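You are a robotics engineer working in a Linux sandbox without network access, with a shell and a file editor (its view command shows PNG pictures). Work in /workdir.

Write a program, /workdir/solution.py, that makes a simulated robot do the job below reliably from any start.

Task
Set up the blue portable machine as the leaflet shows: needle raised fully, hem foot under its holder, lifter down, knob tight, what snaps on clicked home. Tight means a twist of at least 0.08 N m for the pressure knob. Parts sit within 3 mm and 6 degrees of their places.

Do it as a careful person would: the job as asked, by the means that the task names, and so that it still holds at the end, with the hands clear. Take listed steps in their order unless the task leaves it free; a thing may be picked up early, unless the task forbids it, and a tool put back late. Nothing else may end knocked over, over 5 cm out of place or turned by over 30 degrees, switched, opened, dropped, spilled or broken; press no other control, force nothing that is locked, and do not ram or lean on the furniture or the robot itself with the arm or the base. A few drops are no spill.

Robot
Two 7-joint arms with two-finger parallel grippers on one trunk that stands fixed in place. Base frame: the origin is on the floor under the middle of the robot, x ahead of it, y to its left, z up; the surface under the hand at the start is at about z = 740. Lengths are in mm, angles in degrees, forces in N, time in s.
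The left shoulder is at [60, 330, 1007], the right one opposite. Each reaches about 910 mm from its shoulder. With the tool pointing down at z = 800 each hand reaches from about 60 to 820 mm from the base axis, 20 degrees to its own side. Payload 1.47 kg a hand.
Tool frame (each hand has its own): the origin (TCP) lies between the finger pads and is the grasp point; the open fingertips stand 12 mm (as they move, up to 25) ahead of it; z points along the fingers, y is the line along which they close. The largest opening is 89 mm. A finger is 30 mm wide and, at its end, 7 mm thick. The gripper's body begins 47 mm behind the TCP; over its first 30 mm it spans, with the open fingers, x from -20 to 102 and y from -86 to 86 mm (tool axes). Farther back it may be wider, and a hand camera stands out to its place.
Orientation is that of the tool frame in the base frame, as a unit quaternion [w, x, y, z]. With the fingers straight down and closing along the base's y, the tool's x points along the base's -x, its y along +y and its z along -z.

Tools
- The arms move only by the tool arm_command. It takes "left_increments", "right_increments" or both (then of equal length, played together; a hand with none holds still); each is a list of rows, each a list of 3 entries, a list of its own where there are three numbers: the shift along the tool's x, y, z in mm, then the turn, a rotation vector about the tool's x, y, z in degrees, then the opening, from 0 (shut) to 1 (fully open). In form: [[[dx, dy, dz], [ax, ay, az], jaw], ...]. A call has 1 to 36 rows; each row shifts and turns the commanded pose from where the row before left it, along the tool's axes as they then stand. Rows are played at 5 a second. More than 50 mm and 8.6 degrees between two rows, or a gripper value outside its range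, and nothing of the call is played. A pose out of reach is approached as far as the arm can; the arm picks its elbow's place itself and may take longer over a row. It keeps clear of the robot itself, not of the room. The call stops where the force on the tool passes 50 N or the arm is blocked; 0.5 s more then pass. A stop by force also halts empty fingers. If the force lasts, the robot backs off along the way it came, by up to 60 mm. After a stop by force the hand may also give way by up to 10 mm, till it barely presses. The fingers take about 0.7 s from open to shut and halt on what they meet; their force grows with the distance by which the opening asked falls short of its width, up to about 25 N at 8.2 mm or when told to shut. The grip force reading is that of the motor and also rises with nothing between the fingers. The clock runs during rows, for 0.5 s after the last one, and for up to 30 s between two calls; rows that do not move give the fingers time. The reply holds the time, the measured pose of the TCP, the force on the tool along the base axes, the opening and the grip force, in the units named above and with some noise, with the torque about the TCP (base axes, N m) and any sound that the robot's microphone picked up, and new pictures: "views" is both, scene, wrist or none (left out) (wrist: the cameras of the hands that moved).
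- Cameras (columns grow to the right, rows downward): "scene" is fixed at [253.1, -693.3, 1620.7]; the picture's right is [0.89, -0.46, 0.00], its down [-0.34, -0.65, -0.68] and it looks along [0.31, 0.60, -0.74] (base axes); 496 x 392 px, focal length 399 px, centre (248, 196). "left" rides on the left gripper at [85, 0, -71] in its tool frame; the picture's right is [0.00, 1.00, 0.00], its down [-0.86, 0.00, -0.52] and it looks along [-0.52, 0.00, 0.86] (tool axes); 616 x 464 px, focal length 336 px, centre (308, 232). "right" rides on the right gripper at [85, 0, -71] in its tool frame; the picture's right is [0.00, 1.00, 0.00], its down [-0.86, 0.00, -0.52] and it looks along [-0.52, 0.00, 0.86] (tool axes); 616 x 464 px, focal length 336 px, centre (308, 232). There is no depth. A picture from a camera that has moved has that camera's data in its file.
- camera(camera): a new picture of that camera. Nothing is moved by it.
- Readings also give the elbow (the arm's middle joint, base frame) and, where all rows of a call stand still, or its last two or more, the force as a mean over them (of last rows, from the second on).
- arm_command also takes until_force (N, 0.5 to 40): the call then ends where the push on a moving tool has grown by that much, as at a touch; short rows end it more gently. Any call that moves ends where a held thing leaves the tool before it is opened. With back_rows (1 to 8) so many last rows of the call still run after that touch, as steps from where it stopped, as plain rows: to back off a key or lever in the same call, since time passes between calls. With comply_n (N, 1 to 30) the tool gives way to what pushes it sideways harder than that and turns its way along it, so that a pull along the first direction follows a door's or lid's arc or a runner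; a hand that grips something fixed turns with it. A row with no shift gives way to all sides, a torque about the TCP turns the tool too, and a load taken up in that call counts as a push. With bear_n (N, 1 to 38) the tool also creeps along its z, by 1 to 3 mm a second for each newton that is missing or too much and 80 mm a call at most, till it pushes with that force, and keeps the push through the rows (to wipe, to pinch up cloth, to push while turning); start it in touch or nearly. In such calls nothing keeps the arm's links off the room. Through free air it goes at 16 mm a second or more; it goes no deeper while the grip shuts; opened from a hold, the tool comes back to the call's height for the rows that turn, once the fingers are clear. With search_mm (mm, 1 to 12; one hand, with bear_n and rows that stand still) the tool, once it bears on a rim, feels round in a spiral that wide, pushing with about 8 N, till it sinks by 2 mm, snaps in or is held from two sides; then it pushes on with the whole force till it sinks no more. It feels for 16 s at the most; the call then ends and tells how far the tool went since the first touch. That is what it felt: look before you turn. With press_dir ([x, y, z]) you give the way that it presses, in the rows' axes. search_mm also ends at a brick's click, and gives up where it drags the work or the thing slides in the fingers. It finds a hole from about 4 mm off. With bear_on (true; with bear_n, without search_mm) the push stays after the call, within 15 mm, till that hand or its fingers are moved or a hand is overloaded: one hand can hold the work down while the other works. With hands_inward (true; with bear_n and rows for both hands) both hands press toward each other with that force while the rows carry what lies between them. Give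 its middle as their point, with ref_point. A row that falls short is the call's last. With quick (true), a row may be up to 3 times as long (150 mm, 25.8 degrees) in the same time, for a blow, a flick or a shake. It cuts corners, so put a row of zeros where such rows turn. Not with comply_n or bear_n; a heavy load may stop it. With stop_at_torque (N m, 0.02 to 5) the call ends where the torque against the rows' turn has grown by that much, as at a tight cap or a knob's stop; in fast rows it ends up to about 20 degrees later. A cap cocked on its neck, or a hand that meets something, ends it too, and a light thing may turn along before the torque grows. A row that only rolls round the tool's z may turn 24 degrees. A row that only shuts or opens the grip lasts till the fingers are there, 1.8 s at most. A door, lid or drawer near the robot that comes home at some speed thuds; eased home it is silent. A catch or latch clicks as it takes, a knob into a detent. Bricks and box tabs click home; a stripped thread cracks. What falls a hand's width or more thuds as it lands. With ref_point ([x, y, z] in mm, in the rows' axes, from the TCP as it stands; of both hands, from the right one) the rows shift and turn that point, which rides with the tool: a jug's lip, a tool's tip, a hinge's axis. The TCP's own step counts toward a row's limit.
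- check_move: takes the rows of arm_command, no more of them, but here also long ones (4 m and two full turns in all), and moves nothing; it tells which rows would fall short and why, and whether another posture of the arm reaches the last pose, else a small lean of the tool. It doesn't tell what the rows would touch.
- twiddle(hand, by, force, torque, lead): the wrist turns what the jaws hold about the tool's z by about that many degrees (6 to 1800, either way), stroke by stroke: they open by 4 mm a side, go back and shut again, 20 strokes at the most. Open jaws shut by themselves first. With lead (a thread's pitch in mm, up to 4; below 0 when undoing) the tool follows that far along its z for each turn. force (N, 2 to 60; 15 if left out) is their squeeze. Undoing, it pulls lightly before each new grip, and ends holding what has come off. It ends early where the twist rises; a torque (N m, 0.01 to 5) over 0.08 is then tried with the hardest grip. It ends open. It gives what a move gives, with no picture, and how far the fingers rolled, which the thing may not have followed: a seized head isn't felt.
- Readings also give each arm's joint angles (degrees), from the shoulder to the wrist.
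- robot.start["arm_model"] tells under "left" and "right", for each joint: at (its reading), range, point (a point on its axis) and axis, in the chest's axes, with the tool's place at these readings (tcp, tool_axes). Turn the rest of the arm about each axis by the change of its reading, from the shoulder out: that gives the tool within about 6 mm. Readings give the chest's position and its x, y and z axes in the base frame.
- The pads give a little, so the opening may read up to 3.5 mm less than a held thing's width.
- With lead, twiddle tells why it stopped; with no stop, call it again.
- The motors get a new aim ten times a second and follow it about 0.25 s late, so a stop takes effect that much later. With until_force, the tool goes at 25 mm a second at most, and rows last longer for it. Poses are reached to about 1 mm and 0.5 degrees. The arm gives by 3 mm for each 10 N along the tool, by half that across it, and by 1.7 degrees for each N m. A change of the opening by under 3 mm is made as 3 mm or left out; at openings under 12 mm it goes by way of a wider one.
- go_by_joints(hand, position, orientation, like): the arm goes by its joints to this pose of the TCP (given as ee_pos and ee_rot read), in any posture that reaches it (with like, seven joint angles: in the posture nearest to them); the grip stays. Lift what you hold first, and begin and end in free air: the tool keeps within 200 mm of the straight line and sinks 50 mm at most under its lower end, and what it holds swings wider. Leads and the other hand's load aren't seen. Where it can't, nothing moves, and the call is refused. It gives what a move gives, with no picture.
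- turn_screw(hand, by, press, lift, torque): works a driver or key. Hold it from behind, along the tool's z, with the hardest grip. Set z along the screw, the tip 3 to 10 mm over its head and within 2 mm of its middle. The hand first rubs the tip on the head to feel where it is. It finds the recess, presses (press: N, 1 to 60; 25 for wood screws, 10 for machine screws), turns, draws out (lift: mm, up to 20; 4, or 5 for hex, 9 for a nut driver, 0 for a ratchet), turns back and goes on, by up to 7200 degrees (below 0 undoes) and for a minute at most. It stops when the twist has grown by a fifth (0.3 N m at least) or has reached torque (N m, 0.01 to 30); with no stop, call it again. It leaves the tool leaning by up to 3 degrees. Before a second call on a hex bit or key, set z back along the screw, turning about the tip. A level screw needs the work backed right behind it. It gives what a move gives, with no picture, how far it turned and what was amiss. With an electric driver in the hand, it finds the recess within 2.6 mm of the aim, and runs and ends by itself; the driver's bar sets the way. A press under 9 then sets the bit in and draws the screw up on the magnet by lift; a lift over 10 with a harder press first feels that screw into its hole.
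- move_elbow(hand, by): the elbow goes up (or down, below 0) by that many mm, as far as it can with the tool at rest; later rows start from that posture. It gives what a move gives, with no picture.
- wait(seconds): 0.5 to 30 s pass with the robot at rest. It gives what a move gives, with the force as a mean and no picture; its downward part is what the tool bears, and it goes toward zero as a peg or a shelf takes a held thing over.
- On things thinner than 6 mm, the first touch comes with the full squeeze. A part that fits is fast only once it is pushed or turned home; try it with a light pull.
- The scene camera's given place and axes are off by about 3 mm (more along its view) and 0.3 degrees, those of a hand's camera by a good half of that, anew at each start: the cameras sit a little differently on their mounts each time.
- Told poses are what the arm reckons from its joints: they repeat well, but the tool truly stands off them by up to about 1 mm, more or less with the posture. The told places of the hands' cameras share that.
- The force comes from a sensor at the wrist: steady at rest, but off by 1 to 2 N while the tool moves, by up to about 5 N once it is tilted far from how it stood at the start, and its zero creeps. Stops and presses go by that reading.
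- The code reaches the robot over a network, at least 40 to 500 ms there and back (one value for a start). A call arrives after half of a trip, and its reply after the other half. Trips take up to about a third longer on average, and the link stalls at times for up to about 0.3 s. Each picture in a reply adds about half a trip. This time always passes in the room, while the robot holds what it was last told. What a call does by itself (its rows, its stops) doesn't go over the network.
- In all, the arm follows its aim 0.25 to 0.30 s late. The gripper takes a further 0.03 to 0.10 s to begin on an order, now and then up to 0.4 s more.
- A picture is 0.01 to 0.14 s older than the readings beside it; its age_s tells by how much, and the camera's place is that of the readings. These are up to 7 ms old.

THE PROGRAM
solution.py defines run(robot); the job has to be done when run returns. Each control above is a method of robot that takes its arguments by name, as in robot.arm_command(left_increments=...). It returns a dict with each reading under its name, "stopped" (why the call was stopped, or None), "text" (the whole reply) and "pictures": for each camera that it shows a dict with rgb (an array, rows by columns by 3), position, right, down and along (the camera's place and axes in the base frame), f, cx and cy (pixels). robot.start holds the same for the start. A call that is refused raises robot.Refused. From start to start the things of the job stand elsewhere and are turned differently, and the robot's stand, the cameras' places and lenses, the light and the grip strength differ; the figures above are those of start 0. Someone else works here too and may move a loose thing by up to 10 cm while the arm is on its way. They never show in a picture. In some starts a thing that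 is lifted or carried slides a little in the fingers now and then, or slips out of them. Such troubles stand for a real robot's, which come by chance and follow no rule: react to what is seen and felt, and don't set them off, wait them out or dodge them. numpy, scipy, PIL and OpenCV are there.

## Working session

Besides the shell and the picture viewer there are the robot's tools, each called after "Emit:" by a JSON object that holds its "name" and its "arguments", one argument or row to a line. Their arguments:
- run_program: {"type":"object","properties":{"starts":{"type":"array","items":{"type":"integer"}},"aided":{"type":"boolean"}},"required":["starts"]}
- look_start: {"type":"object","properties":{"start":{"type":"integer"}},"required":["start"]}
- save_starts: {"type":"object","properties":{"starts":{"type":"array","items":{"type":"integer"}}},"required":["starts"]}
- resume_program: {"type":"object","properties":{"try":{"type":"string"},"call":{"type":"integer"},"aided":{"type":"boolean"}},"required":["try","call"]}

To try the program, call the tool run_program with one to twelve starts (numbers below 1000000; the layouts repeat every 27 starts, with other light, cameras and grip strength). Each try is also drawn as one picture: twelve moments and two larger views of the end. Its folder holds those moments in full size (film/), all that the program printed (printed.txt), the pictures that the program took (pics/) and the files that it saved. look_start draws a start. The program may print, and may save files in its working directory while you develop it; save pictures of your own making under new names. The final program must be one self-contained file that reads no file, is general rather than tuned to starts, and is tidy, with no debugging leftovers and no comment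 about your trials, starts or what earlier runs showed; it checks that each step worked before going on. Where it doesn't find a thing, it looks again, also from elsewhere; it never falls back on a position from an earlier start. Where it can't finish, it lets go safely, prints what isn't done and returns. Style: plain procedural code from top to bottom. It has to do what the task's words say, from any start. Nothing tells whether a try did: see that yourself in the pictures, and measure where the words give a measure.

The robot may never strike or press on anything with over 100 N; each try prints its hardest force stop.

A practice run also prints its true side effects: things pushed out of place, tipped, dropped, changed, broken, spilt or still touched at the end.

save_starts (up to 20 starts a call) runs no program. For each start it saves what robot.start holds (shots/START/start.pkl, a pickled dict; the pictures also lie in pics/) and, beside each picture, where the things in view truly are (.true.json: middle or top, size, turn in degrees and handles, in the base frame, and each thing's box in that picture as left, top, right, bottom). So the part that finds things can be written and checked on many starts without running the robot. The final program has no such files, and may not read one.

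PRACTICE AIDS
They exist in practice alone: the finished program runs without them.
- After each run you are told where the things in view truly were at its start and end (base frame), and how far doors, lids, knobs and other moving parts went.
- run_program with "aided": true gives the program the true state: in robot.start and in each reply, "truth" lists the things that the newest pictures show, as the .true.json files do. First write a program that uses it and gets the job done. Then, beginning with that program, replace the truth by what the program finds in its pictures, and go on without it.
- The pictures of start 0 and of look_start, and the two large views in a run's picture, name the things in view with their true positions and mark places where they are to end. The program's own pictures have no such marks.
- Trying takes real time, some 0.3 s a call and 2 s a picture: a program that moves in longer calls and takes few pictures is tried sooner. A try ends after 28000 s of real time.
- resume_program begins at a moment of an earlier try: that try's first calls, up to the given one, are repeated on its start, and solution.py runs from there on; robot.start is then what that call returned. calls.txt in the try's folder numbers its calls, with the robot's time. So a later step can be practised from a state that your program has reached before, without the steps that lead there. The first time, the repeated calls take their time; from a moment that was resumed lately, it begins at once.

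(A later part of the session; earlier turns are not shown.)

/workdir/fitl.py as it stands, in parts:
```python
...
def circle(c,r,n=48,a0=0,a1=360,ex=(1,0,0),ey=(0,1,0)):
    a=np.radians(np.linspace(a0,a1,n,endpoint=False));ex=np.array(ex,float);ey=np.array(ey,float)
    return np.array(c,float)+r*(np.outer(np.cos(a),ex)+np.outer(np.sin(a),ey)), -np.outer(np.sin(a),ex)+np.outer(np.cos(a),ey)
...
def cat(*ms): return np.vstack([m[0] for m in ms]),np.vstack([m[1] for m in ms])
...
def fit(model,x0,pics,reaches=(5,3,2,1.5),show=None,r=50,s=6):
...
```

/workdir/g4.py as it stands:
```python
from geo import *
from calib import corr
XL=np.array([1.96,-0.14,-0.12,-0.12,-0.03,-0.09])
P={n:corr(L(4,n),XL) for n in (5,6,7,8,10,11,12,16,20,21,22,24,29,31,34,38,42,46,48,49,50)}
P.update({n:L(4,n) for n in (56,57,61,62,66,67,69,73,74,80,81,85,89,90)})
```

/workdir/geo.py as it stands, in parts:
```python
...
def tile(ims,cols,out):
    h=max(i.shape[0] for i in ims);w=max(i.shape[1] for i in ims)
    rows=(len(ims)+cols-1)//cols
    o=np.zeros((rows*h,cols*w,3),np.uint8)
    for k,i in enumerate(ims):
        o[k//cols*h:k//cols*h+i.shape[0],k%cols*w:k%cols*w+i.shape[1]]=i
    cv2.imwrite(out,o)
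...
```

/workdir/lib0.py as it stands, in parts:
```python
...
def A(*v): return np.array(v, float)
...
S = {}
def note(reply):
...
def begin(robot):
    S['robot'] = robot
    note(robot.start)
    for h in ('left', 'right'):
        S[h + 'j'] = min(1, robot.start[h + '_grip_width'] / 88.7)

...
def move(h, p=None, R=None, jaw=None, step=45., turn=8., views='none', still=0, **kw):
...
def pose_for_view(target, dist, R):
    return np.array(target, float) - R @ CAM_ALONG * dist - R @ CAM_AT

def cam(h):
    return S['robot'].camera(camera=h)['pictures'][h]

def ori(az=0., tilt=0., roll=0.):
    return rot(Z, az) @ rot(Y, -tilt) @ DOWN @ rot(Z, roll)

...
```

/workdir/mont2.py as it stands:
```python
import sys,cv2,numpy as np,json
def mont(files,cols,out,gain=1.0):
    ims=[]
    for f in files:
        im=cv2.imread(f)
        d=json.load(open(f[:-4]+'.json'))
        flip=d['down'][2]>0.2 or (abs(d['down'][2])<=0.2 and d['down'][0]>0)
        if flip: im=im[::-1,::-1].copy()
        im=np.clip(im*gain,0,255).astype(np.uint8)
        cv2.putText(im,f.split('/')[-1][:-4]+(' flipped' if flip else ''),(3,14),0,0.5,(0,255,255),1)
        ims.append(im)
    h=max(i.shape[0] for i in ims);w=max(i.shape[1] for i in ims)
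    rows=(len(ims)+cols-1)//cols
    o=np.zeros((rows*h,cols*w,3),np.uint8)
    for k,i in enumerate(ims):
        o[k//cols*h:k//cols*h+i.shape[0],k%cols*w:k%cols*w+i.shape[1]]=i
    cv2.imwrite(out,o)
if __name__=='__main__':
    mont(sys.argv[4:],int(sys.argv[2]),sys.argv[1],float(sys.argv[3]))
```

View /workdir/tmp/m.png

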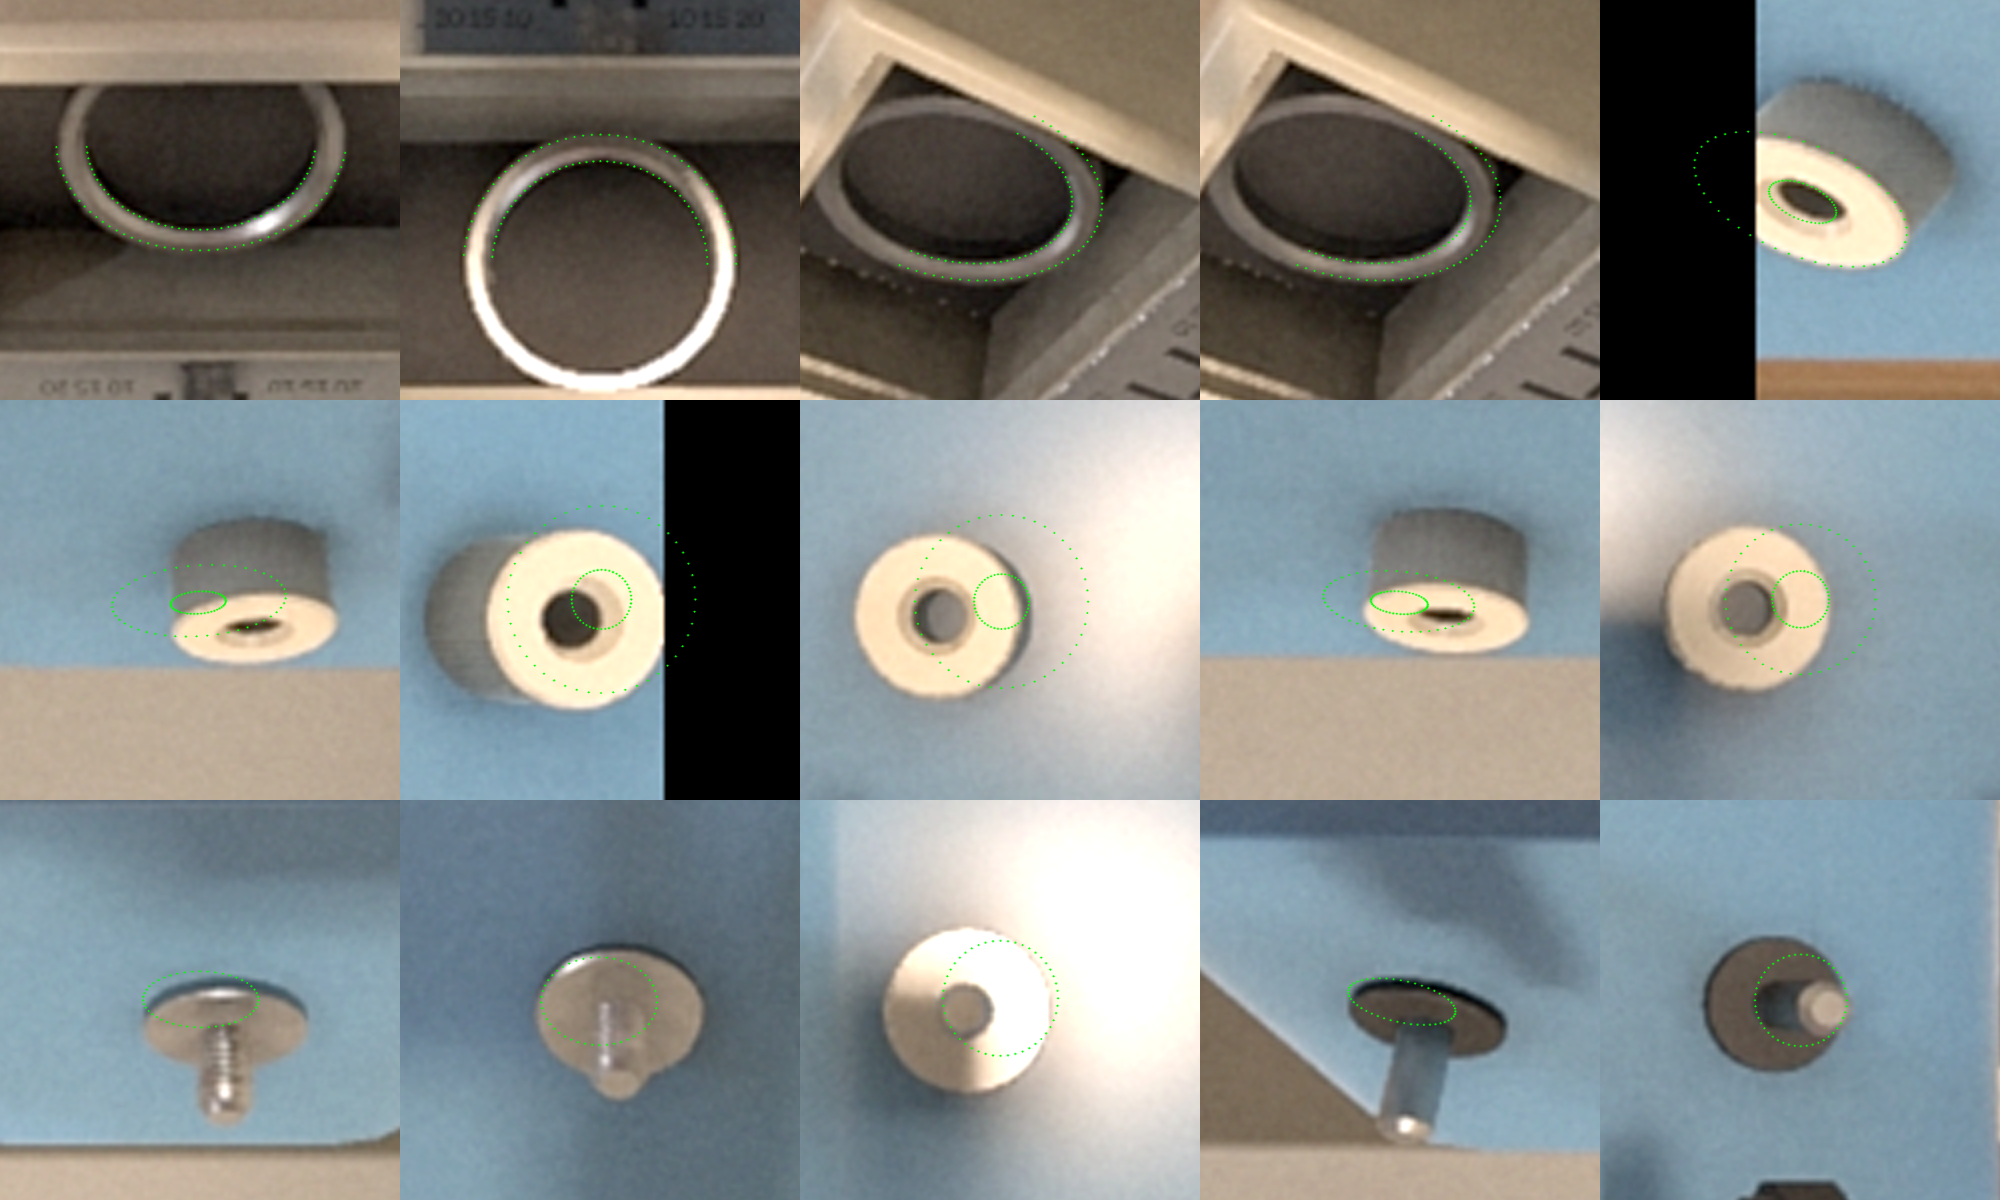

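```bash
cd /workdir; python3 - <<'E'
from g4 import *
from fitl import *
sh=[]
R=(8,6,4,3,2,1.5)
print('sock1');fit(lambda x,k:cat(circle(x[:3],x[3])),[700,-82,985,10],[P[n] for n in (21,24,29,31)],R,show=sh)
print('sock2');fit(lambda x,k:cat(circle(x[:3],x[3])),[700,-136,985,10],[P[n] for n in (24,31)],R,show=sh)
print('stud washer');fit(lambda x,k:circle(x[:3],x[3]),[700,40,976,9],[P[n] for n in (20,21,29)],R,show=sh)
print('winder disc');fit(lambda x,k:circle(x[:3],x[3]),[694,-184,976,8],[P[n] for n in (24,31)],R,show=sh)
print('sock2 R');fit(lambda x,k:cat(circle(x[:3],x[3])),[700,-138,985,10],[P[n] for n in (61,62,85)],R,show=sh)
print('winder R');fit(lambda x,k:circle(x[:3],x[3]),[694,-187,976,8],[P[n] for n in (56,61,62,85)],R,show=sh)
tile([cv2.resize(i,(330,330)) for i in sh],6,'tmp/m.png')
E
```

```text
sock1
[699.38 -81.22 987.27   9.02] med 0.38 152
sock2
[ 699.71 -135.3   987.05    8.87] med 0.28 95
stud washer
[699.11  39.51 978.85   8.95] med 0.43 138
winder disc
[ 693.75 -183.41  977.92    8.17] med 0.27 89
sock2 R
[ 702.36 -140.03  987.81    8.85] med 0.41 127
winder R
[ 695.6  -186.58  978.12    8.02] med 0.48 142
```

View /workdir/tmp/m.png

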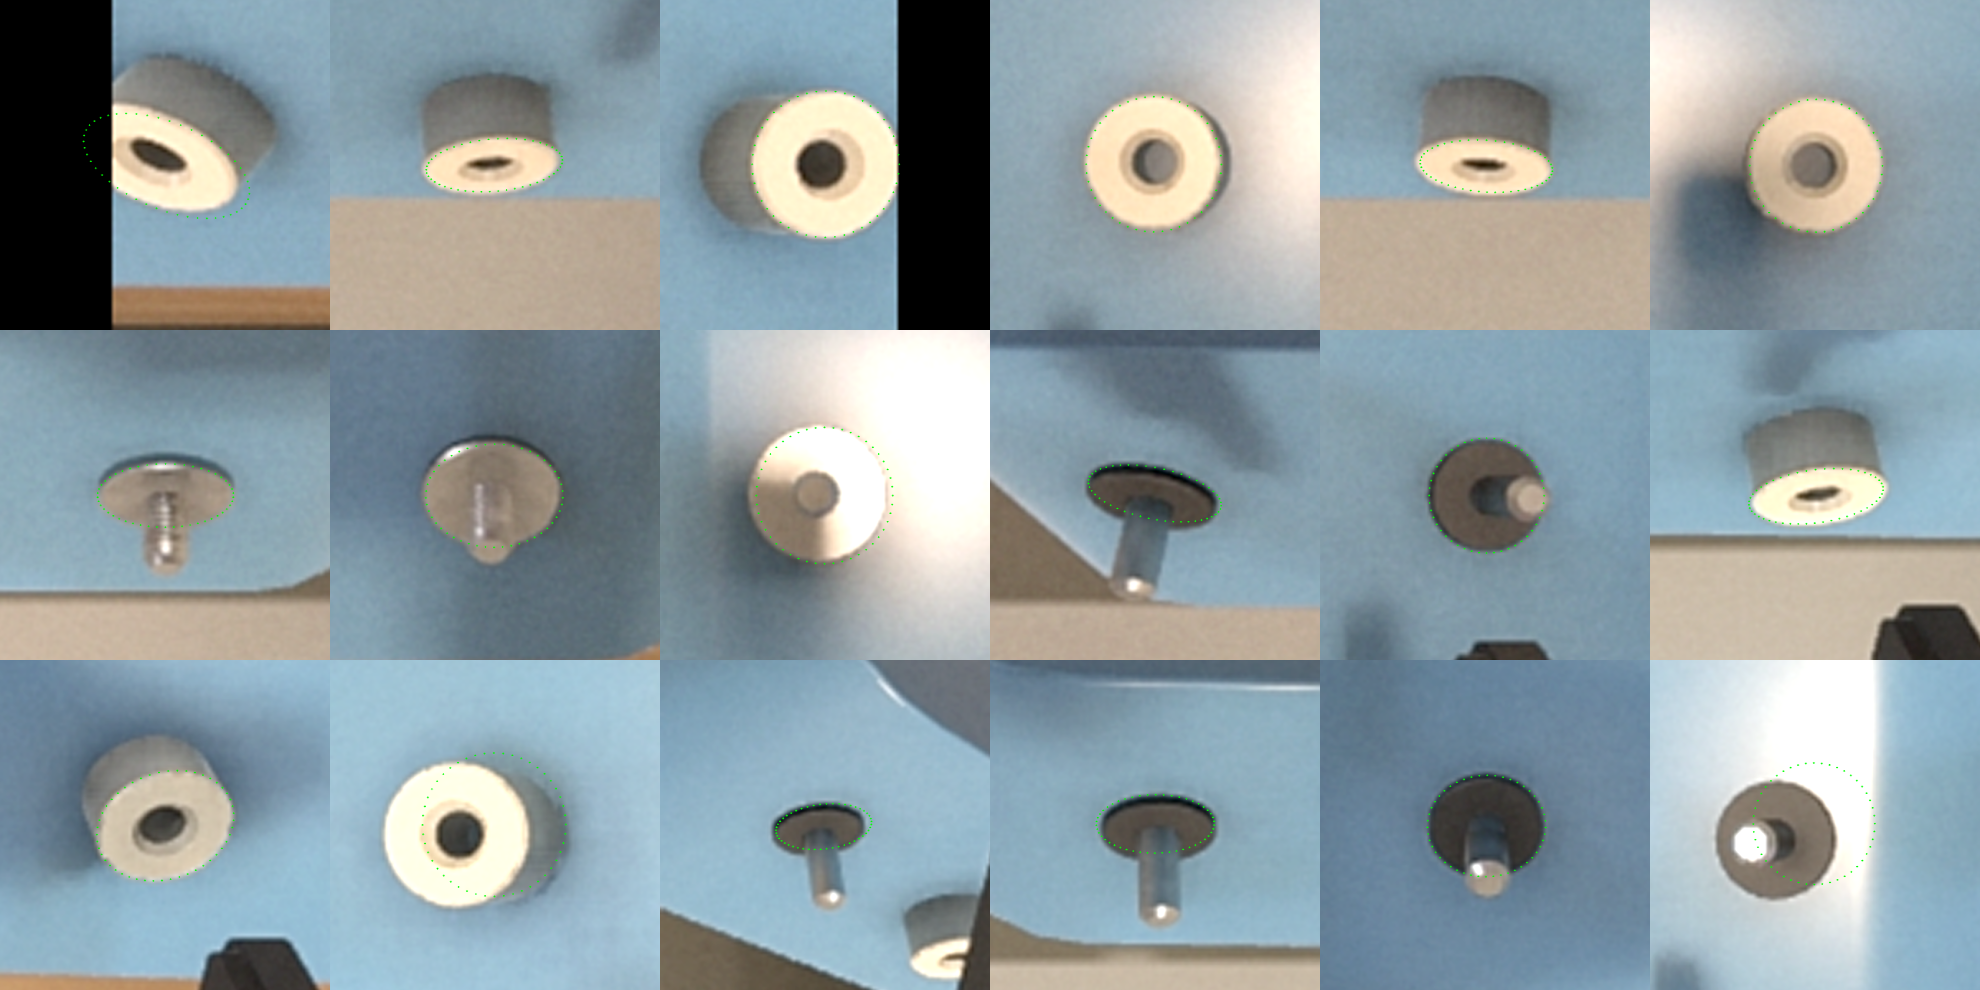

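```bash
cd /workdir; cat > aik.py <<'E'
import numpy as np
from scipy.spatial.transform import Rotation as Rot
LO=np.array([-175,-116,-175,-3,-175,-95,-175.]);HI=np.array([175,118,175,181,175,178,175.])
SH={'left':np.array([60,330,1007.]),'right':np.array([60,-330,1007.])}
SG={'left':np.array([-1,1,-1,1,-1,1,-1.]),'right':np.ones(7)}
def rz(a):
    c,s=np.cos(a),np.sin(a);o=np.zeros(np.shape(a)+(3,3));o[...,0,0]=c;o[...,1,1]=c;o[...,0,1]=-s;o[...,1,0]=s;o[...,2,2]=1;return o
def ry(a):
    c,s=np.cos(a),np.sin(a);o=np.zeros(np.shape(a)+(3,3));o[...,0,0]=c;o[...,2,2]=c;o[...,0,2]=s;o[...,2,0]=-s;o[...,1,1]=1;return o
UP=np.array([52.5,0,293.]);FORE=np.array([-77.5,0,342.5]);HAND=np.array([-76,0,246.8])
FLIP=np.diag([-1.,-1,1])
def frames(h,q):
    a=np.radians(np.asarray(q,float)*SG[h])
    R3=rz(a[...,0])@ry(a[...,1])@rz(a[...,2]);E=SH[h]+R3@UP
    R4=R3@ry(a[...,3]);W=E+R4@FORE
    R5=R4@rz(a[...,4]);R6=R5@ry(a[...,5]);P=W+R6@HAND
    return dict(R3=R3,E=E,R4=R4,W=W,R5=R5,R6=R6,P=P,R=R6@rz(a[...,6])@FLIP)
def postures(h,P,R,q7=None):
    q7=np.arange(-172,173,2.) if q7 is None else np.asarray(q7,float)
    R6=R@FLIP@rz(-np.radians(q7*SG[h][6]))
    w=P-R6@HAND-SH[h];d=np.linalg.norm(w,axis=1);u=w/d[:,None]
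    la,lb=np.linalg.norm(UP),np.linalg.norm(FORE)
    with np.errstate(invalid='ignore',divide='ignore'):
        a4=np.arccos((d*d-la*la-lb*lb)/(2*la*lb))+np.arctan2(UP[0],UP[2])-np.arctan2(FORE[0],FORE[2])
        loc=(ry(-a4)@UP+FORE)/d[:,None]
        ux,uz=np.sum(u*R6[:,:,0],1),np.sum(u*R6[:,:,2],1)
        out=[]
        for s in (1,-1):
            a6=np.arctan2(-ux,uz)+s*np.arccos(loc[:,2]/np.hypot(ux,uz))
            R5=R6@ry(-a6)
            v=np.einsum('nij,ni->nj',R5,u)*np.sign(loc[:,:1])
            a5=-np.arctan2(v[:,1],v[:,0])
            R3=R5@rz(-a5)@ry(-a4)
            for t in (1,-1):
                a2=t*np.arccos(R3[:,2,2]);a1=np.arctan2(t*R3[:,1,2],t*R3[:,0,2]);a3=np.arctan2(t*R3[:,2,1],-t*R3[:,2,0])
                q=np.degrees(np.c_[a1,a2,a3,a4,a5,a6,a6*0])*SG[h];q[:,6]=q7
                out.append((q+170+10)%360-180)
    q=np.vstack(out)
    return q[np.all((q>LO)&(q<HI),1)]
if __name__=='__main__':
    import re,kin
    for h in ('left','right'):
        q=np.array([62.3,-25.6,-22.9,108.0,-9.7,95.8,-139.4]);f=frames(h,q);print(f['P'],kin.fk(h,q)[0],np.abs(f['R']-kin.fk(h,q)[1]).max())
        Q=postures(h,f['P'],f['R']);g=frames(h,Q);print(len(Q),np.abs(g['P']-f['P']).max(),np.abs(g['R']-f['R']).max(),Q[np.abs(Q-q).sum(1).argmin()])
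    prev={}
    for l in open('runs/004_start0/printed.txt'):
        m=re.match(r'(\w+) to .* at \[(.*?)\].* J (\[.*?\])',l)
        h=m[1];q=np.array(eval(m[3]));f=frames(h,q);p=np.array(m[2].split(),float)
        if h in prev:
            g=frames(h,prev[h]);qq=prev[h];rv=Rot.from_matrix(f['R']@g['R'].T).as_rotvec()
            for t in np.linspace(0,1,20)[1:]: qq,e=kin.ik(h,g['P']+(f['P']-g['P'])*t,Rot.from_rotvec(rv*t).as_matrix()@g['R'],qq)
            print(h,(f['P']-p).round(1),q.round(),(qq-q).round(),f['E'].round(),np.linalg.norm(frames(h,qq)['E']-f['E']).round())
        prev[h]=q
E
python3 aik.py
```

```text
[ 358.99548836  157.49441963 1155.45162649] [ 358.87473789  157.51648959 1155.21560506] 9.014536153269931e-05
172 6.821210263296962e-13 1.5600585059893923e-15 [  60.63316918  -25.31154387  -21.78388655  108.02669317   -9.14585102
   95.67949518 -140.        ]
[ 358.99548836 -157.49441963 1155.45162649] [ 358.90960047 -157.48210932 1155.32291947] 0.00015057329513570947
172 6.821210263296962e-13 1.5600585059893923e-15 [  60.63316918  -25.31154387  -21.78388655  108.02669317   -9.14585102
   95.67949518 -140.        ]
left [-0.2 -0.8 -0.4] [  58.    7.  -26.  105.  -18.   44. -136.] [ 2.  0. -2. -0.  1. -0. -0.] [ 123.  271. 1292.] 2.0
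left [0.3 0.5 0.4] [  58.   18.  -28.  118.  -21.   22. -129.] [-1. -0.  1. -0. -1.  0.  1.] [ 153.  227. 1270.] 2.0
left [0.4 0.2 0.6] [ 80.  33. -55. 122. -44.  -1. -97.] [ 1.  0. -1.  0.  4. -0. -3.] [ 135.  157. 1237.] 4.0
left [ 0.2 -0.1  0.2] [  60.   34.  -29.   96.  -16.   41. -106.] [ 1.  0. -1.  0.  1. -0. -1.] [ 181.  168. 1226.] 3.0
left [-0.5 -0.4 -0.1] [  40.   30.  -12.   94.    2.   47. -152.] [-1. -0.  1.  0. -0. -0.  0.] [ 214.  215. 1235.] 1.0
left [-0.3 -0.5 -0.1] [   3.   21.   21.  118.  -15.   13. -175.] [ 0. -0. -0.  0.  0. -0. -0.] [ 211.  304. 1262.] 1.0
left [ 0.2 -0.4 -0.1] [ -41.   83.   95.   98.  -84.   72. -176.] [-0. -3. -3.  0.  3. -3.  1.] [ 314.  480. 1047.] 15.0
left [ 0.2 -0.8  0.7] [ -41.   83.   95.   98.  -84.   72. -176.] [ 1.  6.  5. -0. -5.  6.  1.] [ 314.  480. 1047.] 26.0
left [-0.3 -0.1  0.6] [ -37.   88.  109.   95.  -89.   86. -175.] [-0. -1. -1. -0.  1. -1.  0.] [ 323.  466. 1032.] 5.0
left [ 0.4  0.3 -0.3] [ -18.   72.  104.   94. -100.   96. -104.] [ 0.  0.  0. -0. -0.  0. -0.] [ 337.  364. 1109.] 1.0
left [ 0.1 -0.4  0.2] [ -18.   75.  101.   98. -103.   94. -101.] [-0. -0. -0. -0.  0. -0. -0.] [ 342.  370. 1093.] 1.0
left [-0.1  0.1  0.3] [ -13.   66.  108.   84.  -96.  101. -109.] [ 0.  0.  0. -0. -0.  0. -0.] [ 325.  340. 1142.] 0.0
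left [-0.1 -0.   0.1] [ -17.   68.  107.   76.  -99.   97. -120.] [-0. -0. -0. -0.  0. -0. -0.] [ 330.  358. 1130.] 0.0
left [-0.6 -0.6 -0.2] [ -20.   72.  105.   84. -101.   93. -117.] [ 0.  0.  0. -0. -0.  0. -0.] [ 336.  377. 1109.] 0.0
left [ 0.1 -0.2 -0.6] [  13.   68.   98.   24.  -94.  107. -143.] [-0.  0.  2.  1. -2.  0.  0.] [ 310.  219. 1125.] 2.0
left [-0.3 -0.2 -0.6] [  13.   68.   98.   24.  -93.  107. -143.] [ 0. -0. -0. -1. -0.  0. -0.] [ 310.  219. 1125.] 2.0
left [ 0.4  0.5 -0.4] [  10.   71.   97.   57. -109.   92. -116.] [-0. -2. -4. -0.  4. -2.  0.] [ 322.  232. 1109.] 7.0
left [ 0.  -0.  -0.1] [ -40.   74.  129.   93.  -69.  126. -115.] [-0. -1. -0. -0.  1. -1. -0.] [ 295.  475. 1119.] 3.0
left [ 0.3 -0.   0.3] [-54.  70. 128. 108. -70. 110. -25.] [-0. -0.  0. -0.  0. -0. -0.] [ 249.  517. 1140.] 0.0
left [-0.   0.2  0. ] [-58.  69. 128. 115. -71. 102.  10.] [ 0.  0.  0. -0. -0.  0.  0.] [ 234.  531. 1141.] 2.0
left [0.1 0.  0.1] [-24.  63.  96.  88. -92.  84.  67.] [ 0.  0.  0. -0. -0.  0. -0.] [ 318.  390. 1144.] 0.0
left [0.4 0.4 0.1] [ 10.  64.  85.  55. -95.  88.  65.] [-0.  1.  1.  0. -1.  1. -0.] [ 312.  230. 1130.] 2.0
left [-0.  -0.4  0.3] [ 13.  63.  85.  51. -94.  89.  62.] [-0.  0.  1.  0. -1.  0. -0.] [ 306.  221. 1135.] 1.0
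left [ 0.  -0.1  0.1] [-38.  57. 105. 113. -98.  82.  84.] [-1. -2. -1. -0.  2. -2.  0.] [ 279.  435. 1180.] 11.0
left [0.2 0.  0.4] [ -34.   64.   86.  122. -117.   74.   98.] [-0.  0.  0.  0.  0.  0. -0.] [ 309.  435. 1132.] 0.0
left [ 0.1 -0.2 -0.6] [-38.  56. 105. 113. -98.  82.  83.] [-0. -0.  0.  0.  0. -0. -0.] [ 277.  435. 1181.] 0.0
left [ 0.2 -0.1  0.2] [-38.  62. 103.  96. -88.  84.  63.] [-0. -0.  0.  0.  0. -0. -0.] [ 291.  447. 1154.] 0.0
left [ 0.1 -0.7  0. ] [ -41.   73.   87.  110. -106.   71.   75.] [-0.  0.  0.  0. -0.  0. -0.] [ 307.  473. 1090.] 1.0
left [0.3 0.5 0.2] [-36.  59. 106.  90. -85.  88.  60.] [-0. -0. -0. -0.  0. -0. -0.] [ 287.  430. 1172.] 0.0
left [-0.1  0.1  0.4] [  6.  66.  92.  23. -88.  83.  12.] [-1.  0.  2.  1. -2.  0.  1.] [ 320.  251. 1129.] 4.0
left [-0.1  0.1  0.2] [-15.  83.  89.  58. -96.  65.  26.] [ 0. -1. -2.  0.  2. -1.  0.] [ 354.  356. 1043.] 3.0
left [-0.3 -0.6 -0.6] [  9.  69.  92.  16. -90.  79.   7.] [-6.  0.  2. 10. -0. -0.  4.] [ 321.  234. 1112.] 30.0
left [0.2 0.5 0.1] [-64.  64. 117. 108. -81.  84.  50.] [ 239.   53.  -25. -110.   -6.   35. -225.] [ 213.  539. 1154.] 534.0
left [-0.5 -0.1  0. ] [-64.  64. 115. 109. -82.  83.  51.] [ 0.  0.  0. -0. -0.  0.  0.] [ 215.  537. 1154.] 2.0
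left [-0.2 -0.6  0. ] [-64.  64. 113. 112. -82.  81.  53.] [ 0.  1.  0. -0. -1.  1.  0.] [ 216.  536. 1155.] 4.0
left [ 0.4  0.6 -0.2] [-64.  65. 112. 114. -84.  80.  53.] [ 0.  0.  0. -0. -0.  0. -0.] [ 215.  541. 1149.] 1.0
left [ 0.6  1.  -0. ] [-64.  65. 110. 115. -85.  78.  54.] [ 0.  0.  0. -0. -0.  0.  0.] [ 217.  540. 1148.] 2.0
left [-0.1  0.2 -0.5] [-62.  64. 110. 114. -84.  78.  55.] [ 0.  0.  0. -0. -0.  0.  0.] [ 221.  533. 1153.] 1.0
right [ 0.  -0.3 -0. ] [  61.  -49.  -30.  117.  -24.  107. -147.] [ 0. -0. -0. -0. -0.  0.  0.] [ -10. -512. 1232.] 0.0
right [ 0.3 -0.4 -0.2] [ 137.  -81.  -55.   82.  -86.  106. -175.] [-4.  6. -7.  0.  8. -7.  0.] [ 297. -494. 1082.] 30.0
right [-0.4 -0.1 -0.5] [ 136.  -89.  -55.   88.  -92.  106. -175.] [-1.  1. -1. -0.  2. -1.  0.] [ 300. -502. 1041.] 6.0
right [ 0.2  0.2 -0.1] [ 136.  -89.  -55.   88.  -92.  106. -175.] [-1.  1. -1. -0.  1. -1.  0.] [ 301. -501. 1042.] 6.0
right [ 0.   0.4 -0. ] [ 137.  -89.  -53.   86.  -92.  107. -175.] [-1.  2. -2. -0.  2. -2.  0.] [ 304. -497. 1045.] 8.0
right [0.1 0.3 0.2] [ 142.  -82.  -57.   95. -105.  105. -128.] [ 0. -0.  0.  0. -0.  0. -0.] [ 313. -470. 1076.] 0.0
right [0.2 0.  0.7] [ 140.  -86.  -60.  100. -108.  103. -126.] [-0.  0. -0. -0.  0. -0.  0.] [ 313. -480. 1051.] 1.0
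right [ 0.2  0.6 -0.3] [ 175.  -70.  -68.   32.  -98.  119. -151.] [ 0. -0.  1. -0. -1.  0. -0.] [ 331. -305. 1127.] 0.0
right [ 0.1 -0.3 -0.6] [ 176.  -62.  -96.   28.  -71.  112. -154.] [-1. -2.  7. -0. -7.  2.  0.] [ 323. -297. 1142.] 4.0
right [ 0.1  0.  -0.5] [ 127.  -59.  -80.   72.  -62.  107. -154.] [ 0. -1.  1. -0. -1.  1.  0.] [ 250. -497. 1164.] 3.0
right [ 0.1 -0.3  0.3] [ 118.  -71.  -89.   94.  -71.   90. -148.] [ 0. -1.  1. -0. -1.  1.  0.] [ 237. -550. 1102.] 5.0
right [0.1 0.1 0.5] [ 106.  -88.  -92.  109.  -96.   53. -165.] [ 0.  0. -0. -0.  0. -0.  0.] [ 190. -597. 1018.] 0.0
right [ 0.  -0.2 -0.4] [  88.  -85.  -93.  125.  -92.   60. -170.] [ 0.  1. -0. -0.  0. -1.  0.] [ 101. -624. 1030.] 3.0
right [ 0.2 -0.8  0.3] [  89.  -74.  -70.  116.  -70.   75. -173.] [ 0. -0.  0. -0. -0.  0.  0.] [ 106. -608. 1102.] 1.0
right [ 0.1 -0.1 -0. ] [ 122.  -42.  -67.  121.  -38.   82. -111.] [ 0. -0.  0. -0. -0.  0.  0.] [ 195. -458. 1239.] 0.0
right [ 0.2 -0.3  0.1] [ 128.  -42.  -85.  134.  -49.   62. -107.] [-0.  0.  0.  0.  0.  0. -0.] [ 220. -449. 1228.] 0.0
right [-0.4  0.2 -0.1] [ 100. -100.  -85.  153.  -90.   74. -176.] [ -1.  15.  -1.   0.   6. -14.   1.] [ 160. -606.  961.] 75.0
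right [-0.1 -0.3 -0.1] [ 112.  -57.  -61.   98.  -51.  110. -134.] [ 1. -1.  1. -0. -1.  1.  1.] [ 188. -530. 1187.] 6.0
right [-0.1  0.4 -0. ] [ 88. -49. -54. 115. -48.  85. -50.] [-0.  0. -0.  0.  0. -0. -0.] [  97. -531. 1224.] 1.0
right [-0.1  0.3 -0.5] [ 63. -44. -42. 132. -47.  59.  38.] [ 0. -0. -0. -0. -0.  0.  0.] [  10. -503. 1244.] 1.0
right [ 0.  -0.2 -0.2] [ 103.  -36. -123.  132.  -97.   13.   61.] [ 2.  1. -2. -0.  0. -1.  0.] [ 146. -510. 1228.] 8.0
right [-0.4  0.2 -0.8] [ 118.  -44. -119.  114.  -78.   27.   48.] [-0. -0.  0.  0. -0.  0.  0.] [ 204. -503. 1202.] 0.0
right [-0.2  0.3  0.5] [102. -34. -89. 102. -48.  52.  26.] [ 0. -0.  0. -0. -0.  0.  0.] [ 145. -479. 1250.] 1.0
right [-0.1 -1.  -0.4] [120. -26. -94. 102. -47.  53.  41.] [-0.  0. -0.  0.  0. -0. -0.] [ 172. -420. 1268.] 0.0
right [0.  0.  0.2] [122. -28. -99. 109. -52.  45.  46.] [-0. -0.  0. -0. -0.  0.  0.] [ 180. -424. 1263.] 1.0
right [-0.2  0.1 -0.2] [120. -27. -96. 106. -49.  48.  43.] [ 0. -0.  0. -0. -0.  0.  0.] [ 174. -422. 1266.] 0.0
right [-0.1  0.4 -0.4] [ 89. -37. -31. 138. -50.  67.  79.] [-1.  0.  1.  0.  1. -1. -0.] [  85. -472. 1267.] 4.0
right [-0.   0.1 -0. ] [ 86. -16. -43. 153. -69.  33. 100.] [ 2. -0. -1. -0. -0.  1.  0.] [  93. -376. 1299.] 3.0
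right [ 0.4 -0.2  0.2] [102.  10. -69. 130.  13.  47.  24.] [-2. -1.  2.  0. -1. -0.  1.] [  94. -251. 1292.] 5.0
```

```bash
cd /workdir; sed -n '1,/^if __name__/p' aik.py | sed '$d' > aik_body.py; cat > e3.py <<'E'
def jgo(h, P, R, views=True):
    q0 = np.array(S['last'][h + '_joint angles'])
    Q = postures(h, np.array(P, float), R)
    if not len(Q): print('no posture', P); return
    f = frames(h, Q)
    cost = np.maximum(0, 25 - np.minimum(Q - LO, HI - Q)).sum(1) * 5 + 0.1 * np.abs(Q - q0).sum(1) - 0.3 * f['E'][:, 2] + 0.3 * np.abs(Q[:, 2])
    q = Q[cost.argmin()]
    x, y, z, w = Rot.from_matrix(R).as_quat()
    t0 = S['last']['clock']
    try:
        r = note(S['robot'].go_by_joints(hand=h, position=list(map(float, P)), orientation=[w, x, y, z], like=q.tolist()))
    except S['robot'].Refused as e:
        print('refused', e, q0, q); return
    print(h, np.round(P, 1), S[h + 'p'], 'ang %.2f' % np.degrees(Rot.from_matrix(R.T @ S[h + 'R']).magnitude()), q.round(), (np.array(r[h + '_joint angles']) - q).round(1), 'dq', np.abs(q - q0).max().round(), 'dt %.1f' % (r['clock'] - t0), r['stopped'])
    return r
def jview(h, target, dist, az=0, tilt=0, roll=0):
    R = ori(az, tilt, roll)
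    jgo(h, pose_for_view(target, dist, R), R)
    S['robot'].wait(seconds=0.5)
    cam(h)
def run(robot):
    begin(robot)
    jgo('right', A(400, -330, 1150), ori(0, 20, 90))
    r = jgo('right', A(400, -330, 1150), ori(0, 31, 180))
    print(r['text'])
    h = 'left'
    jgo(h, A(480, 280, 1000), ori(0, 31, -90))
    jview(h, (566, 304, 758), 200, 0, 31, 180)
    jview(h, (566, 304, 758), 135, 0, 31, 180)
    jview(h, (640, 295, 750), 145, 0, 31, 180)
    jview(h, (700, 263, 760), 140, 0, 31, 180)
    jview(h, (566, 304, 758), 150, 21, 70, 180)
    jview(h, (566, 304, 758), 150, 21, 0, 180)
    jgo(h, A(520, 280, 950), ori(30, 10, -90))
    jview(h, (566, 304, 758), 140, 111, 10, 0)
    jview(h, (566, 304, 758), 150, 111, 30, 0)
    jview(h, (640, 295, 750), 150, 60, 30, 0)
    jview(h, (700, 263, 750), 150, 40, 30, 0)
    jgo(h, A(480, 200, 1000), ori(0, 31, -90))
    for roll in (-90, -180):
        jgo(h, A(480, -40, 930), ori(-60, 75, roll))
        for jaw in (1, 0.3, 0):
            move(h, jaw=jaw, still=5)
            if jaw == 1:
                jview('right', (470, -20, 930), 330, 30, 31, 180)
                jview('right', (480, -40, 930), 200, 30, 40, 180)
            else: cam('right')
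            cam('left')
        move(h, jaw=1, still=5)
        jgo('right', A(400, -330, 1150), ori(0, 31, 180))
    cam('scene')
    jgo(h, A(480, 200, 1000), ori(0, 31, -90))
    jgo(h, A(500, 100, 900), ori(0, 30, 0))
    jview(h, (690, 36, 815), 190, 0, 48)
    jview(h, (690, 36, 815), 200, 20, 48)
    jview(h, (690, 36, 815), 200, -25, 48)
    jgo(h, A(560, 170, 950), ori(-30, 31, -90))
    jview(h, (690, 36, 815), 190, -60, 85, 180)
E
cat lib0.py aik_body.py e3.py > solution.py
```

```text
(no output)
```

Emit:
{"name": "run_program", "arguments": {
  "starts": [0]
}}

```text
start 0: the program ran to its end; ended at 110 s after 85 calls; force stops 1, the hardest at 60 N; side effects: none; picture: runs/005_start0/film.png
truly, at the start (base frame, mm): bobbin case middle [637.0, 330.0, 750.0], turned -69.0 degrees; wound bobbin middle [652.0, 260.0, 750.0], turned -69.0 degrees; bed extension middle [412.0, -81.0, 765.0], turned 164.0 degrees; rolled hem foot middle [566.0, 304.0, 758.0], turned -69.0 degrees; spool felt middle [559.0, -401.0, 754.0], turned -67.0 degrees; cotton reel middle [675.0, -353.0, 765.0], turned -67.0 degrees; spool felt middle [584.0, -461.0, 754.0], turned -67.0 degrees; cotton reel middle [700.0, -413.0, 765.0], turned -67.0 degrees; hook cover middle [853.0, 69.0, 746.0], turned -155.0 degrees; unwound bobbin middle [596.0, 239.0, 750.0], turned -69.0 degrees; pressure knob middle [707.0, 263.0, 752.0], turned -69.0 degrees; spool post middle [730.0, -330.0, 784.0], turned -67.0 degrees; spool cap middle [616.0, -377.0, 751.0], turned -67.0 degrees; spool post middle [749.0, -376.0, 784.0], turned -67.0 degrees; spool cap middle [641.0, -437.0, 751.0], turned -67.0 degrees; balance wheel middle [698.0, -239.0, 926.0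], turned to -0.0 degrees (shut 0.0, open 200.0)
truly, at the end (base frame, mm): bobbin case middle [570.0, 315.0, 750.0], turned -72.0 degrees; bed extension middle [412.0, -81.0, 765.0], turned 164.0 degrees; spool felt middle [559.0, -401.0, 754.0], turned -67.0 degrees; cotton reel middle [675.0, -353.0, 765.0], turned -67.0 degrees; spool felt middle [584.0, -461.0, 754.0], turned -67.0 degrees; cotton reel middle [700.0, -413.0, 765.0], turned -67.0 degrees; hook cover middle [853.0, 69.0, 746.0], turned -155.0 degrees; spool post middle [730.0, -330.0, 784.0], turned -67.0 degrees; spool cap middle [616.0, -377.0, 751.0], turned -67.0 degrees; spool post middle [749.0, -376.0, 784.0], turned -67.0 degrees; spool cap middle [641.0, -437.0, 751.0], turned -67.0 degrees; needle rod middle [686.0, 38.0, 846.0], slid to -0.0 (shut -1.0, open 21.0); foot holder middle [699.0, 39.0, 841.0], slid to 0.0 (shut 0.0, open 9.0); foot lifter middle [659.0, -23.0, 890.0], turned to 0.2 degrees (shut 0.0, open 50.0); hook parts tray middle [598.0, 266.0, 748.0], turned -76.0 degrees; portable machine middle [674.0, -42.0, 866.0], turned -91.0 degrees
truly, parts that move: balance wheel turns from 0 (shut) to 200 (open) degrees: -0 at the start, -0 to -0 on the way, -0 at the end; foot lifter turns from 0 (shut) to 50 (open) degrees: 0.1 at the start, 0.1 to 0.2 on the way, 0.2 at the end; foot holder slides from 0 (shut) to 9 (open) mm: 0 at the start, 0 to 0 on the way, 0 at the end; needle rod slides from -1 (shut) to 21 (open) mm: -0 at the start, -0 to -0 on the way, -0 at the end
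 [ 399.8 -330.3 1149.8] ang 0.17 [  0. -50.   0. 139.   0.  61.   0.] [ 0.2 -0.  -0.2  0.  -0.1  0.   0.1] dq 45.0 dt 1.7 None
left [480. -40. 930.] [479.6 -40.  930.3] ang 0.16 [ 27.  28.  -1. 140. -37. -66.   8.] [-0.7 -0.1  0.7  0.  -0.1  0.2 -0.3] dq 90.0 dt 2.7 None
left to [479.6 -40.  930.3] at [479.4 -40.1 930.3] ang 0.2 F [0.2, -0.5, -0.2] T [-0.02, 0.01, 0.0] w 88.7 0.2 J [25.9, 28.2, -0.6, 139.8, -37.4, -65.5, 7.7] stop None t 68.8
right [ 439.1  -37.9 1155.4] [ 438.8  -37.4 1155.1] ang 0.27 [ 39. -22.   0. 120.  -6.  52.  12.] [-1.6  0.   1.5 -0.   0.4  0.  -0.1] dq 39.0 dt 1.8 None
right [ 436.3  -65.2 1018.6] [ 436.4  -65.  1018.1] ang 0.17 [ 34. -26.   2. 151. -10.  15.  14.] [ 0.1  0.1 -0.1 -0.  -0.1  0.2  0.2] dq 37.0 dt 3.1 None
left to [479.6 -40.1 930.2] at [479.6 -40.1 930.2] ang 0.0 F [0.5, -0.2, -0.3] T [-0.03, 0.01, -0.05] w 26.7 0.0 J [25.9, 28.3, -0.6, 139.8, -37.4, -65.5, 7.7] stop None t 78.0
left to [479.6 -40.1 930.2] at [479.6 -40.1 930.2] ang 0.0 F [0.7, -0.3, -0.2] T [-0.03, 0.03, -0.06] w 0.0 20.0 J [25.9, 28.3, -0.6, 139.8, -37.4, -65.5, 7.7] stop None t 80.9
left to [479.6 -40.1 930.2] at [479.6 -40.1 930.2] ang 0.0 F [0.7, -0.2, -0.2] T [-0.02, 0.03, -0.07] w 88.7 0.0 J [25.9, 28.3, -0.6, 139.8, -37.4, -65.5, 7.7] stop None t 83.9
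right [ 400. -330. 1150.] [ 399.8 -329.9 1150.5] ang 0.10 [  0. -50.   0. 139.   0.  61.   0.] [ 0.1 -0.1  0.   0.  -0.1  0.   0.1] dq 45.0 dt 2.0 None
left [ 480.  200. 1000.] [479.6 200.2 999.9] ang 0.18 [ 22. -25.  -2. 147. -22.  31. -54.] [ 0.2 -0.1 -0.2  0.2 -0.4 -0.2  0.4] dq 96.0 dt 3.0 None
left [500. 100. 900.] [500.2  99.3 900.1] ang 0.23 [   2.   -2.   27.  140.  -42.   20. -114.] [ 0.4 -0.  -0.4  0.   0.2 -0.1 -0.1] dq 60.0 dt 2.1 None
left [613.1  36.  866.6] [613.8  36.2 866.7] ang 0.15 [ 12.  24.  20. 115. -98.  28. -66.] [-0.1  0.1  0.1 -0.1  0.2 -0.  -0.1] dq 56.0 dt 2.0 None
left [608.5   6.3 868.5] [608.7   6.6 868.6] ang 0.11 [ 40.  29.   0. 105. -71.  43. -66.] [-0.6 -0.1  0.6 -0.1 -0.1  0.2 -0.1] dq 28.0 dt 2.9 None
left [611.4  72.7 868.5] [611.5  71.6 868.7] ang 0.13 [   7.   24.   15.  110. -150.    1.  -38.] [-2.6  0.2  2.4  0.6  3.5  0.7 -4.4] dq 79.0 dt 3.9 None
left [560. 170. 950.] [560.  169.7 949.6] ang 0.13 [   6.   -4.   11.  136.   23.   18. -122.] [-7.6 -0.   7.6 -0.1  0.9  0.2 -0.7] dq 169.0 dt 5.7 None
left [644.9 114.1 836.1] [645.1 114.6 835.9] ang 0.23 [  30.   43.  -29.  118.  129.   86. -150.] [ 0.9  0.3 -1.   0.1  0.3  0.4  0.5] dq 105.0 dt 3.0 None
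```

```bash
cd /workdir; head -42 runs/005_start0/printed.txt | cut -c1-300; ls runs/005_start0/pics/*.png | tail -n +4 > tmp/l.txt; python3 mont2.py tmp/m1.png 4 1.2 $(sed -n 1,12p tmp/l.txt); python3 mont2.py tmp/m2.png 4 1.5 $(sed -n 13,40p tmp/l.txt)
```

```text
right [ 400. -330. 1150.] [ 400.  -330.1 1150.3] ang 0.24 [  0. -41.   0. 129.   0.  73. -90.] [-0.4  0.1  0.2 -0.2  0.3  0.2 -0.2] dq 70.0 dt 2.2 None
right [ 400. -330. 1150.] [ 399.8 -330.  1150.5] ang 0.25 [  0. -50.   0. 139.   0.  61.   0.] [-0.1 -0.1  0.   0.   0.1 -0.1  0.1] dq 90.0 dt 2.7 None
clock: 4.9
left_ee_pos: [358.5, 157.3, 1155.4]
left_ee_rot: [-0.001, -0.001, 1.0, 0.0]
left_ft_force: [-0.3, -0.2, 0.3]
left_ft_torque: [0.04, -0.03, -0.01]
left_grip_width: 88.7
left_grasp_force: 0.0
left_joint angles: [62.3, -25.6, -22.9, 108.1, -9.7, 95.8, -139.4]
left_elbow: [38.9, 413.1, 1292.0]
right_ee_pos: [399.8, -330.0, 1150.5]
right_ee_rot: [0.0, 0.963, -0.002, 0.268]
right_ft_force: [0.0, 0.1, 0.7]
right_ft_torque: [-0.01, 0.05, -0.01]
right_grip_width: 88.7
right_grasp_force: 0.0
right_joint angles: [-0.1, -50.5, 0.0, 138.6, 0.1, 60.7, 0.1]
right_elbow: [-132.9, -330.1, 1233.9]
chest position: [-0.1, 0.0, 1006.8]
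chest axes: [[1.0, 0.0, 0.0], [0.0, 1.0, 0.0], [0.0, 0.0, 1.0]]
left [ 480.  280. 1000.] [480.2 280.5 999.9] ang 0.33 [  7. -30.   0. 152.  -8.  28. -76.] [ 1.2  0.2 -1.2 -0.1 -0.7  0.2  0.1] dq 68.0 dt 2.2 None
left [530.  304.  853.4] [530.1 303.8 853.8] ang 0.15 [  0.   2.  -4. 150. -41.  -3.  38.] [-3.5  0.   3.4 -0.1 -0.7  0.   0.5] dq 114.0 dt 3.1 None
left [529.9 304.  788.4] [530.2 304.4 787.9] ang 0.22 [  7.  15.  -1. 152.  10. -18.  -4.] [ 0.4  0.  -0.6 -0.1 -0.6  0.2  0.4] dq 52.0 dt 3.4 None
left [604.  295.  790.4] [604.1 295.1 790.9] ang 0.31 [ 11.  23.  -4. 137.  11. -11.  -4.] [ 0.4 -0.1 -0.3 -0.2  0.5  0.4 -0.5] dq 15.0 dt 2.7 None
left [663.9 263.  795.4] [664.5 263.5 795.6] ang 0.31 [ 19.  30. -10. 123.  11.  -3.   0.] [ 0.7  0.1 -0.4 -0.3  2.1  0.5 -1.8] dq 14.0 dt 2.6 None
left [513.2 283.7 770.6] [613.4 243.6 764.6] ang 23.08 [ 50.  56. -17. 146.  51. -70.  26.] [-12.5 -15.5   0.4 -11.8 -17.6  33.3 -15.6] dq 67.0 dt 3.2 stopped (left hand): the force on the tool passed its limit at 60 N (the readings are from after the stop); the commanded pose is now the measured on
left [559.  301.3 815.4] [558.7 301.2 815. ] ang 0.19 [  4.  18.  -1. 121.   0.  41.  24.] [ 0.5 -0.1 -0.4  0.1 -0.  -0.2  0.2] dq 78.0 dt 3.9 None
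left [520. 280. 950.] [519.7 279.7 950.2] ang 0.30 [ 13.  -6.  -5. 128.  -9.  50. -46.] [ 0.9 -0.1 -0.9  0.1 -0.2  0.1 -0.1] dq 70.0 dt 3.7 None
left [564.6 307.7 808.3] [564.6 307.7 808.4] ang 0.20 [  9.  22.  -3. 115. -10.  48. -56.] [ 2.7  0.1 -2.7 -0.   1.3  0.1 -0.8] dq 28.0 dt 1.5 None
left [574.  283.3 811.5] [573.7 283.6 811.8] ang 0.29 [ 14.  33.   1.  98. -26.  69. -40.] [-0.3 -0.4  0.1  0.4  0.  -0.4  0. ] dq 22.0 dt 2.8 None
left [628.9 275.8 803.5] [629.3 275.3 804. ] ang 0.20 [ 11.  29.   3. 111. -48.  42. -70.] [-0.3 -0.   0.4 -0.  -0.   0.  -0.1] dq 30.0 dt 3.0 None
left [683.  248.7 803.5] [683.1 248.6 802.6] ang 0.08 [ 11.  34.   1. 105. -49.  32. -88.] [-0.2  0.1  0.2 -0.1 -0.2  0.1  0. ] dq 18.0 dt 2.7 None
left [ 480.  200. 1000.] [ 479.3  200.4 1000.4] ang 0.33 [ 18. -25.   2. 147. -19.  30. -56.] [ 0.6 -0.2 -0.5  0.1 -0.6  0.1  0.1] dq 59.0 dt 3.5 None
left [480. -40. 930.] [479.8 -40.4 929.9] ang 0.11 [ 27.  28.  -1. 140. -37. -66. -82.] [-1.1 -0.1  1.2  0.  -0.   0.4 -0.4] dq 96.0 dt 2.8 None
left to [479.8 -40.4 929.9] at [480.  -40.2 930. ] ang 0.1 F [0.1, 0.0, -0.3] T [-0.05, -0.02, -0.02] w 88.7 0.0 J [25.5, 28.2, -0.2, 139.8, -37.3, -65.3, -82.3] stop None t 47.9
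right [ 439.1  -37.9 1155.4] [ 439.1  -36.5 1155.3] ang 0.38 [ 39. -22.   0. 120.  -6.  52.  12.] [-1.7  0.4  1.5 -0.5  0.9  0.4 -0.6] dq 39.0 dt 1.7 None
right [ 436.3  -65.2 1018.6] [ 436.2  -65.5 1019. ] ang 0.20 [ 34. -26.   2. 151. -10.  15.  14.] [ 0.  -0.  -0.  -0.1  0.1  0.2 -0.3] dq 37.0 dt 3.0 None
left to [479.9 -40.  930.1] at [479.9 -40.  930.1] ang 0.0 F [0.0, -0.2, -0.1] T [0.0, 0.0, 0.0] w 26.7 0.1 J [25.5, 28.2, -0.2, 139.8, -37.3, -65.3, -82.3] stop None t 56.7
left to [479.9 -40.  930.1] at [479.9 -40.  930.1] ang 0.0 F [0.1, -0.3, -0.1] T [0.0, 0.0, 0.0] w 0.0 20.5 J [25.5, 28.2, -0.2, 139.8, -37.3, -65.3, -82.3] stop None t 59.4
left to [479.9 -40.  930.1] at [479.9 -40.  930.1] ang 0.0 F [0.2, -0.3, 0.0] T [0.01, 0.01, -0.01] w 88.7 0.1 J [25.5, 28.2, -0.2, 139.8, -37.3, -65.3, -82.3] stop None t 62.5
right [ 400. -330. 1150.] [ 399.8 -330.3 1149.8] ang 0.17 [  0. -50.   0. 139.   0.  61.   0.] [ 0.2 -0.  -0.2  0.  -0.1  0.   0.1] dq 45.0 dt 1.7 None
```

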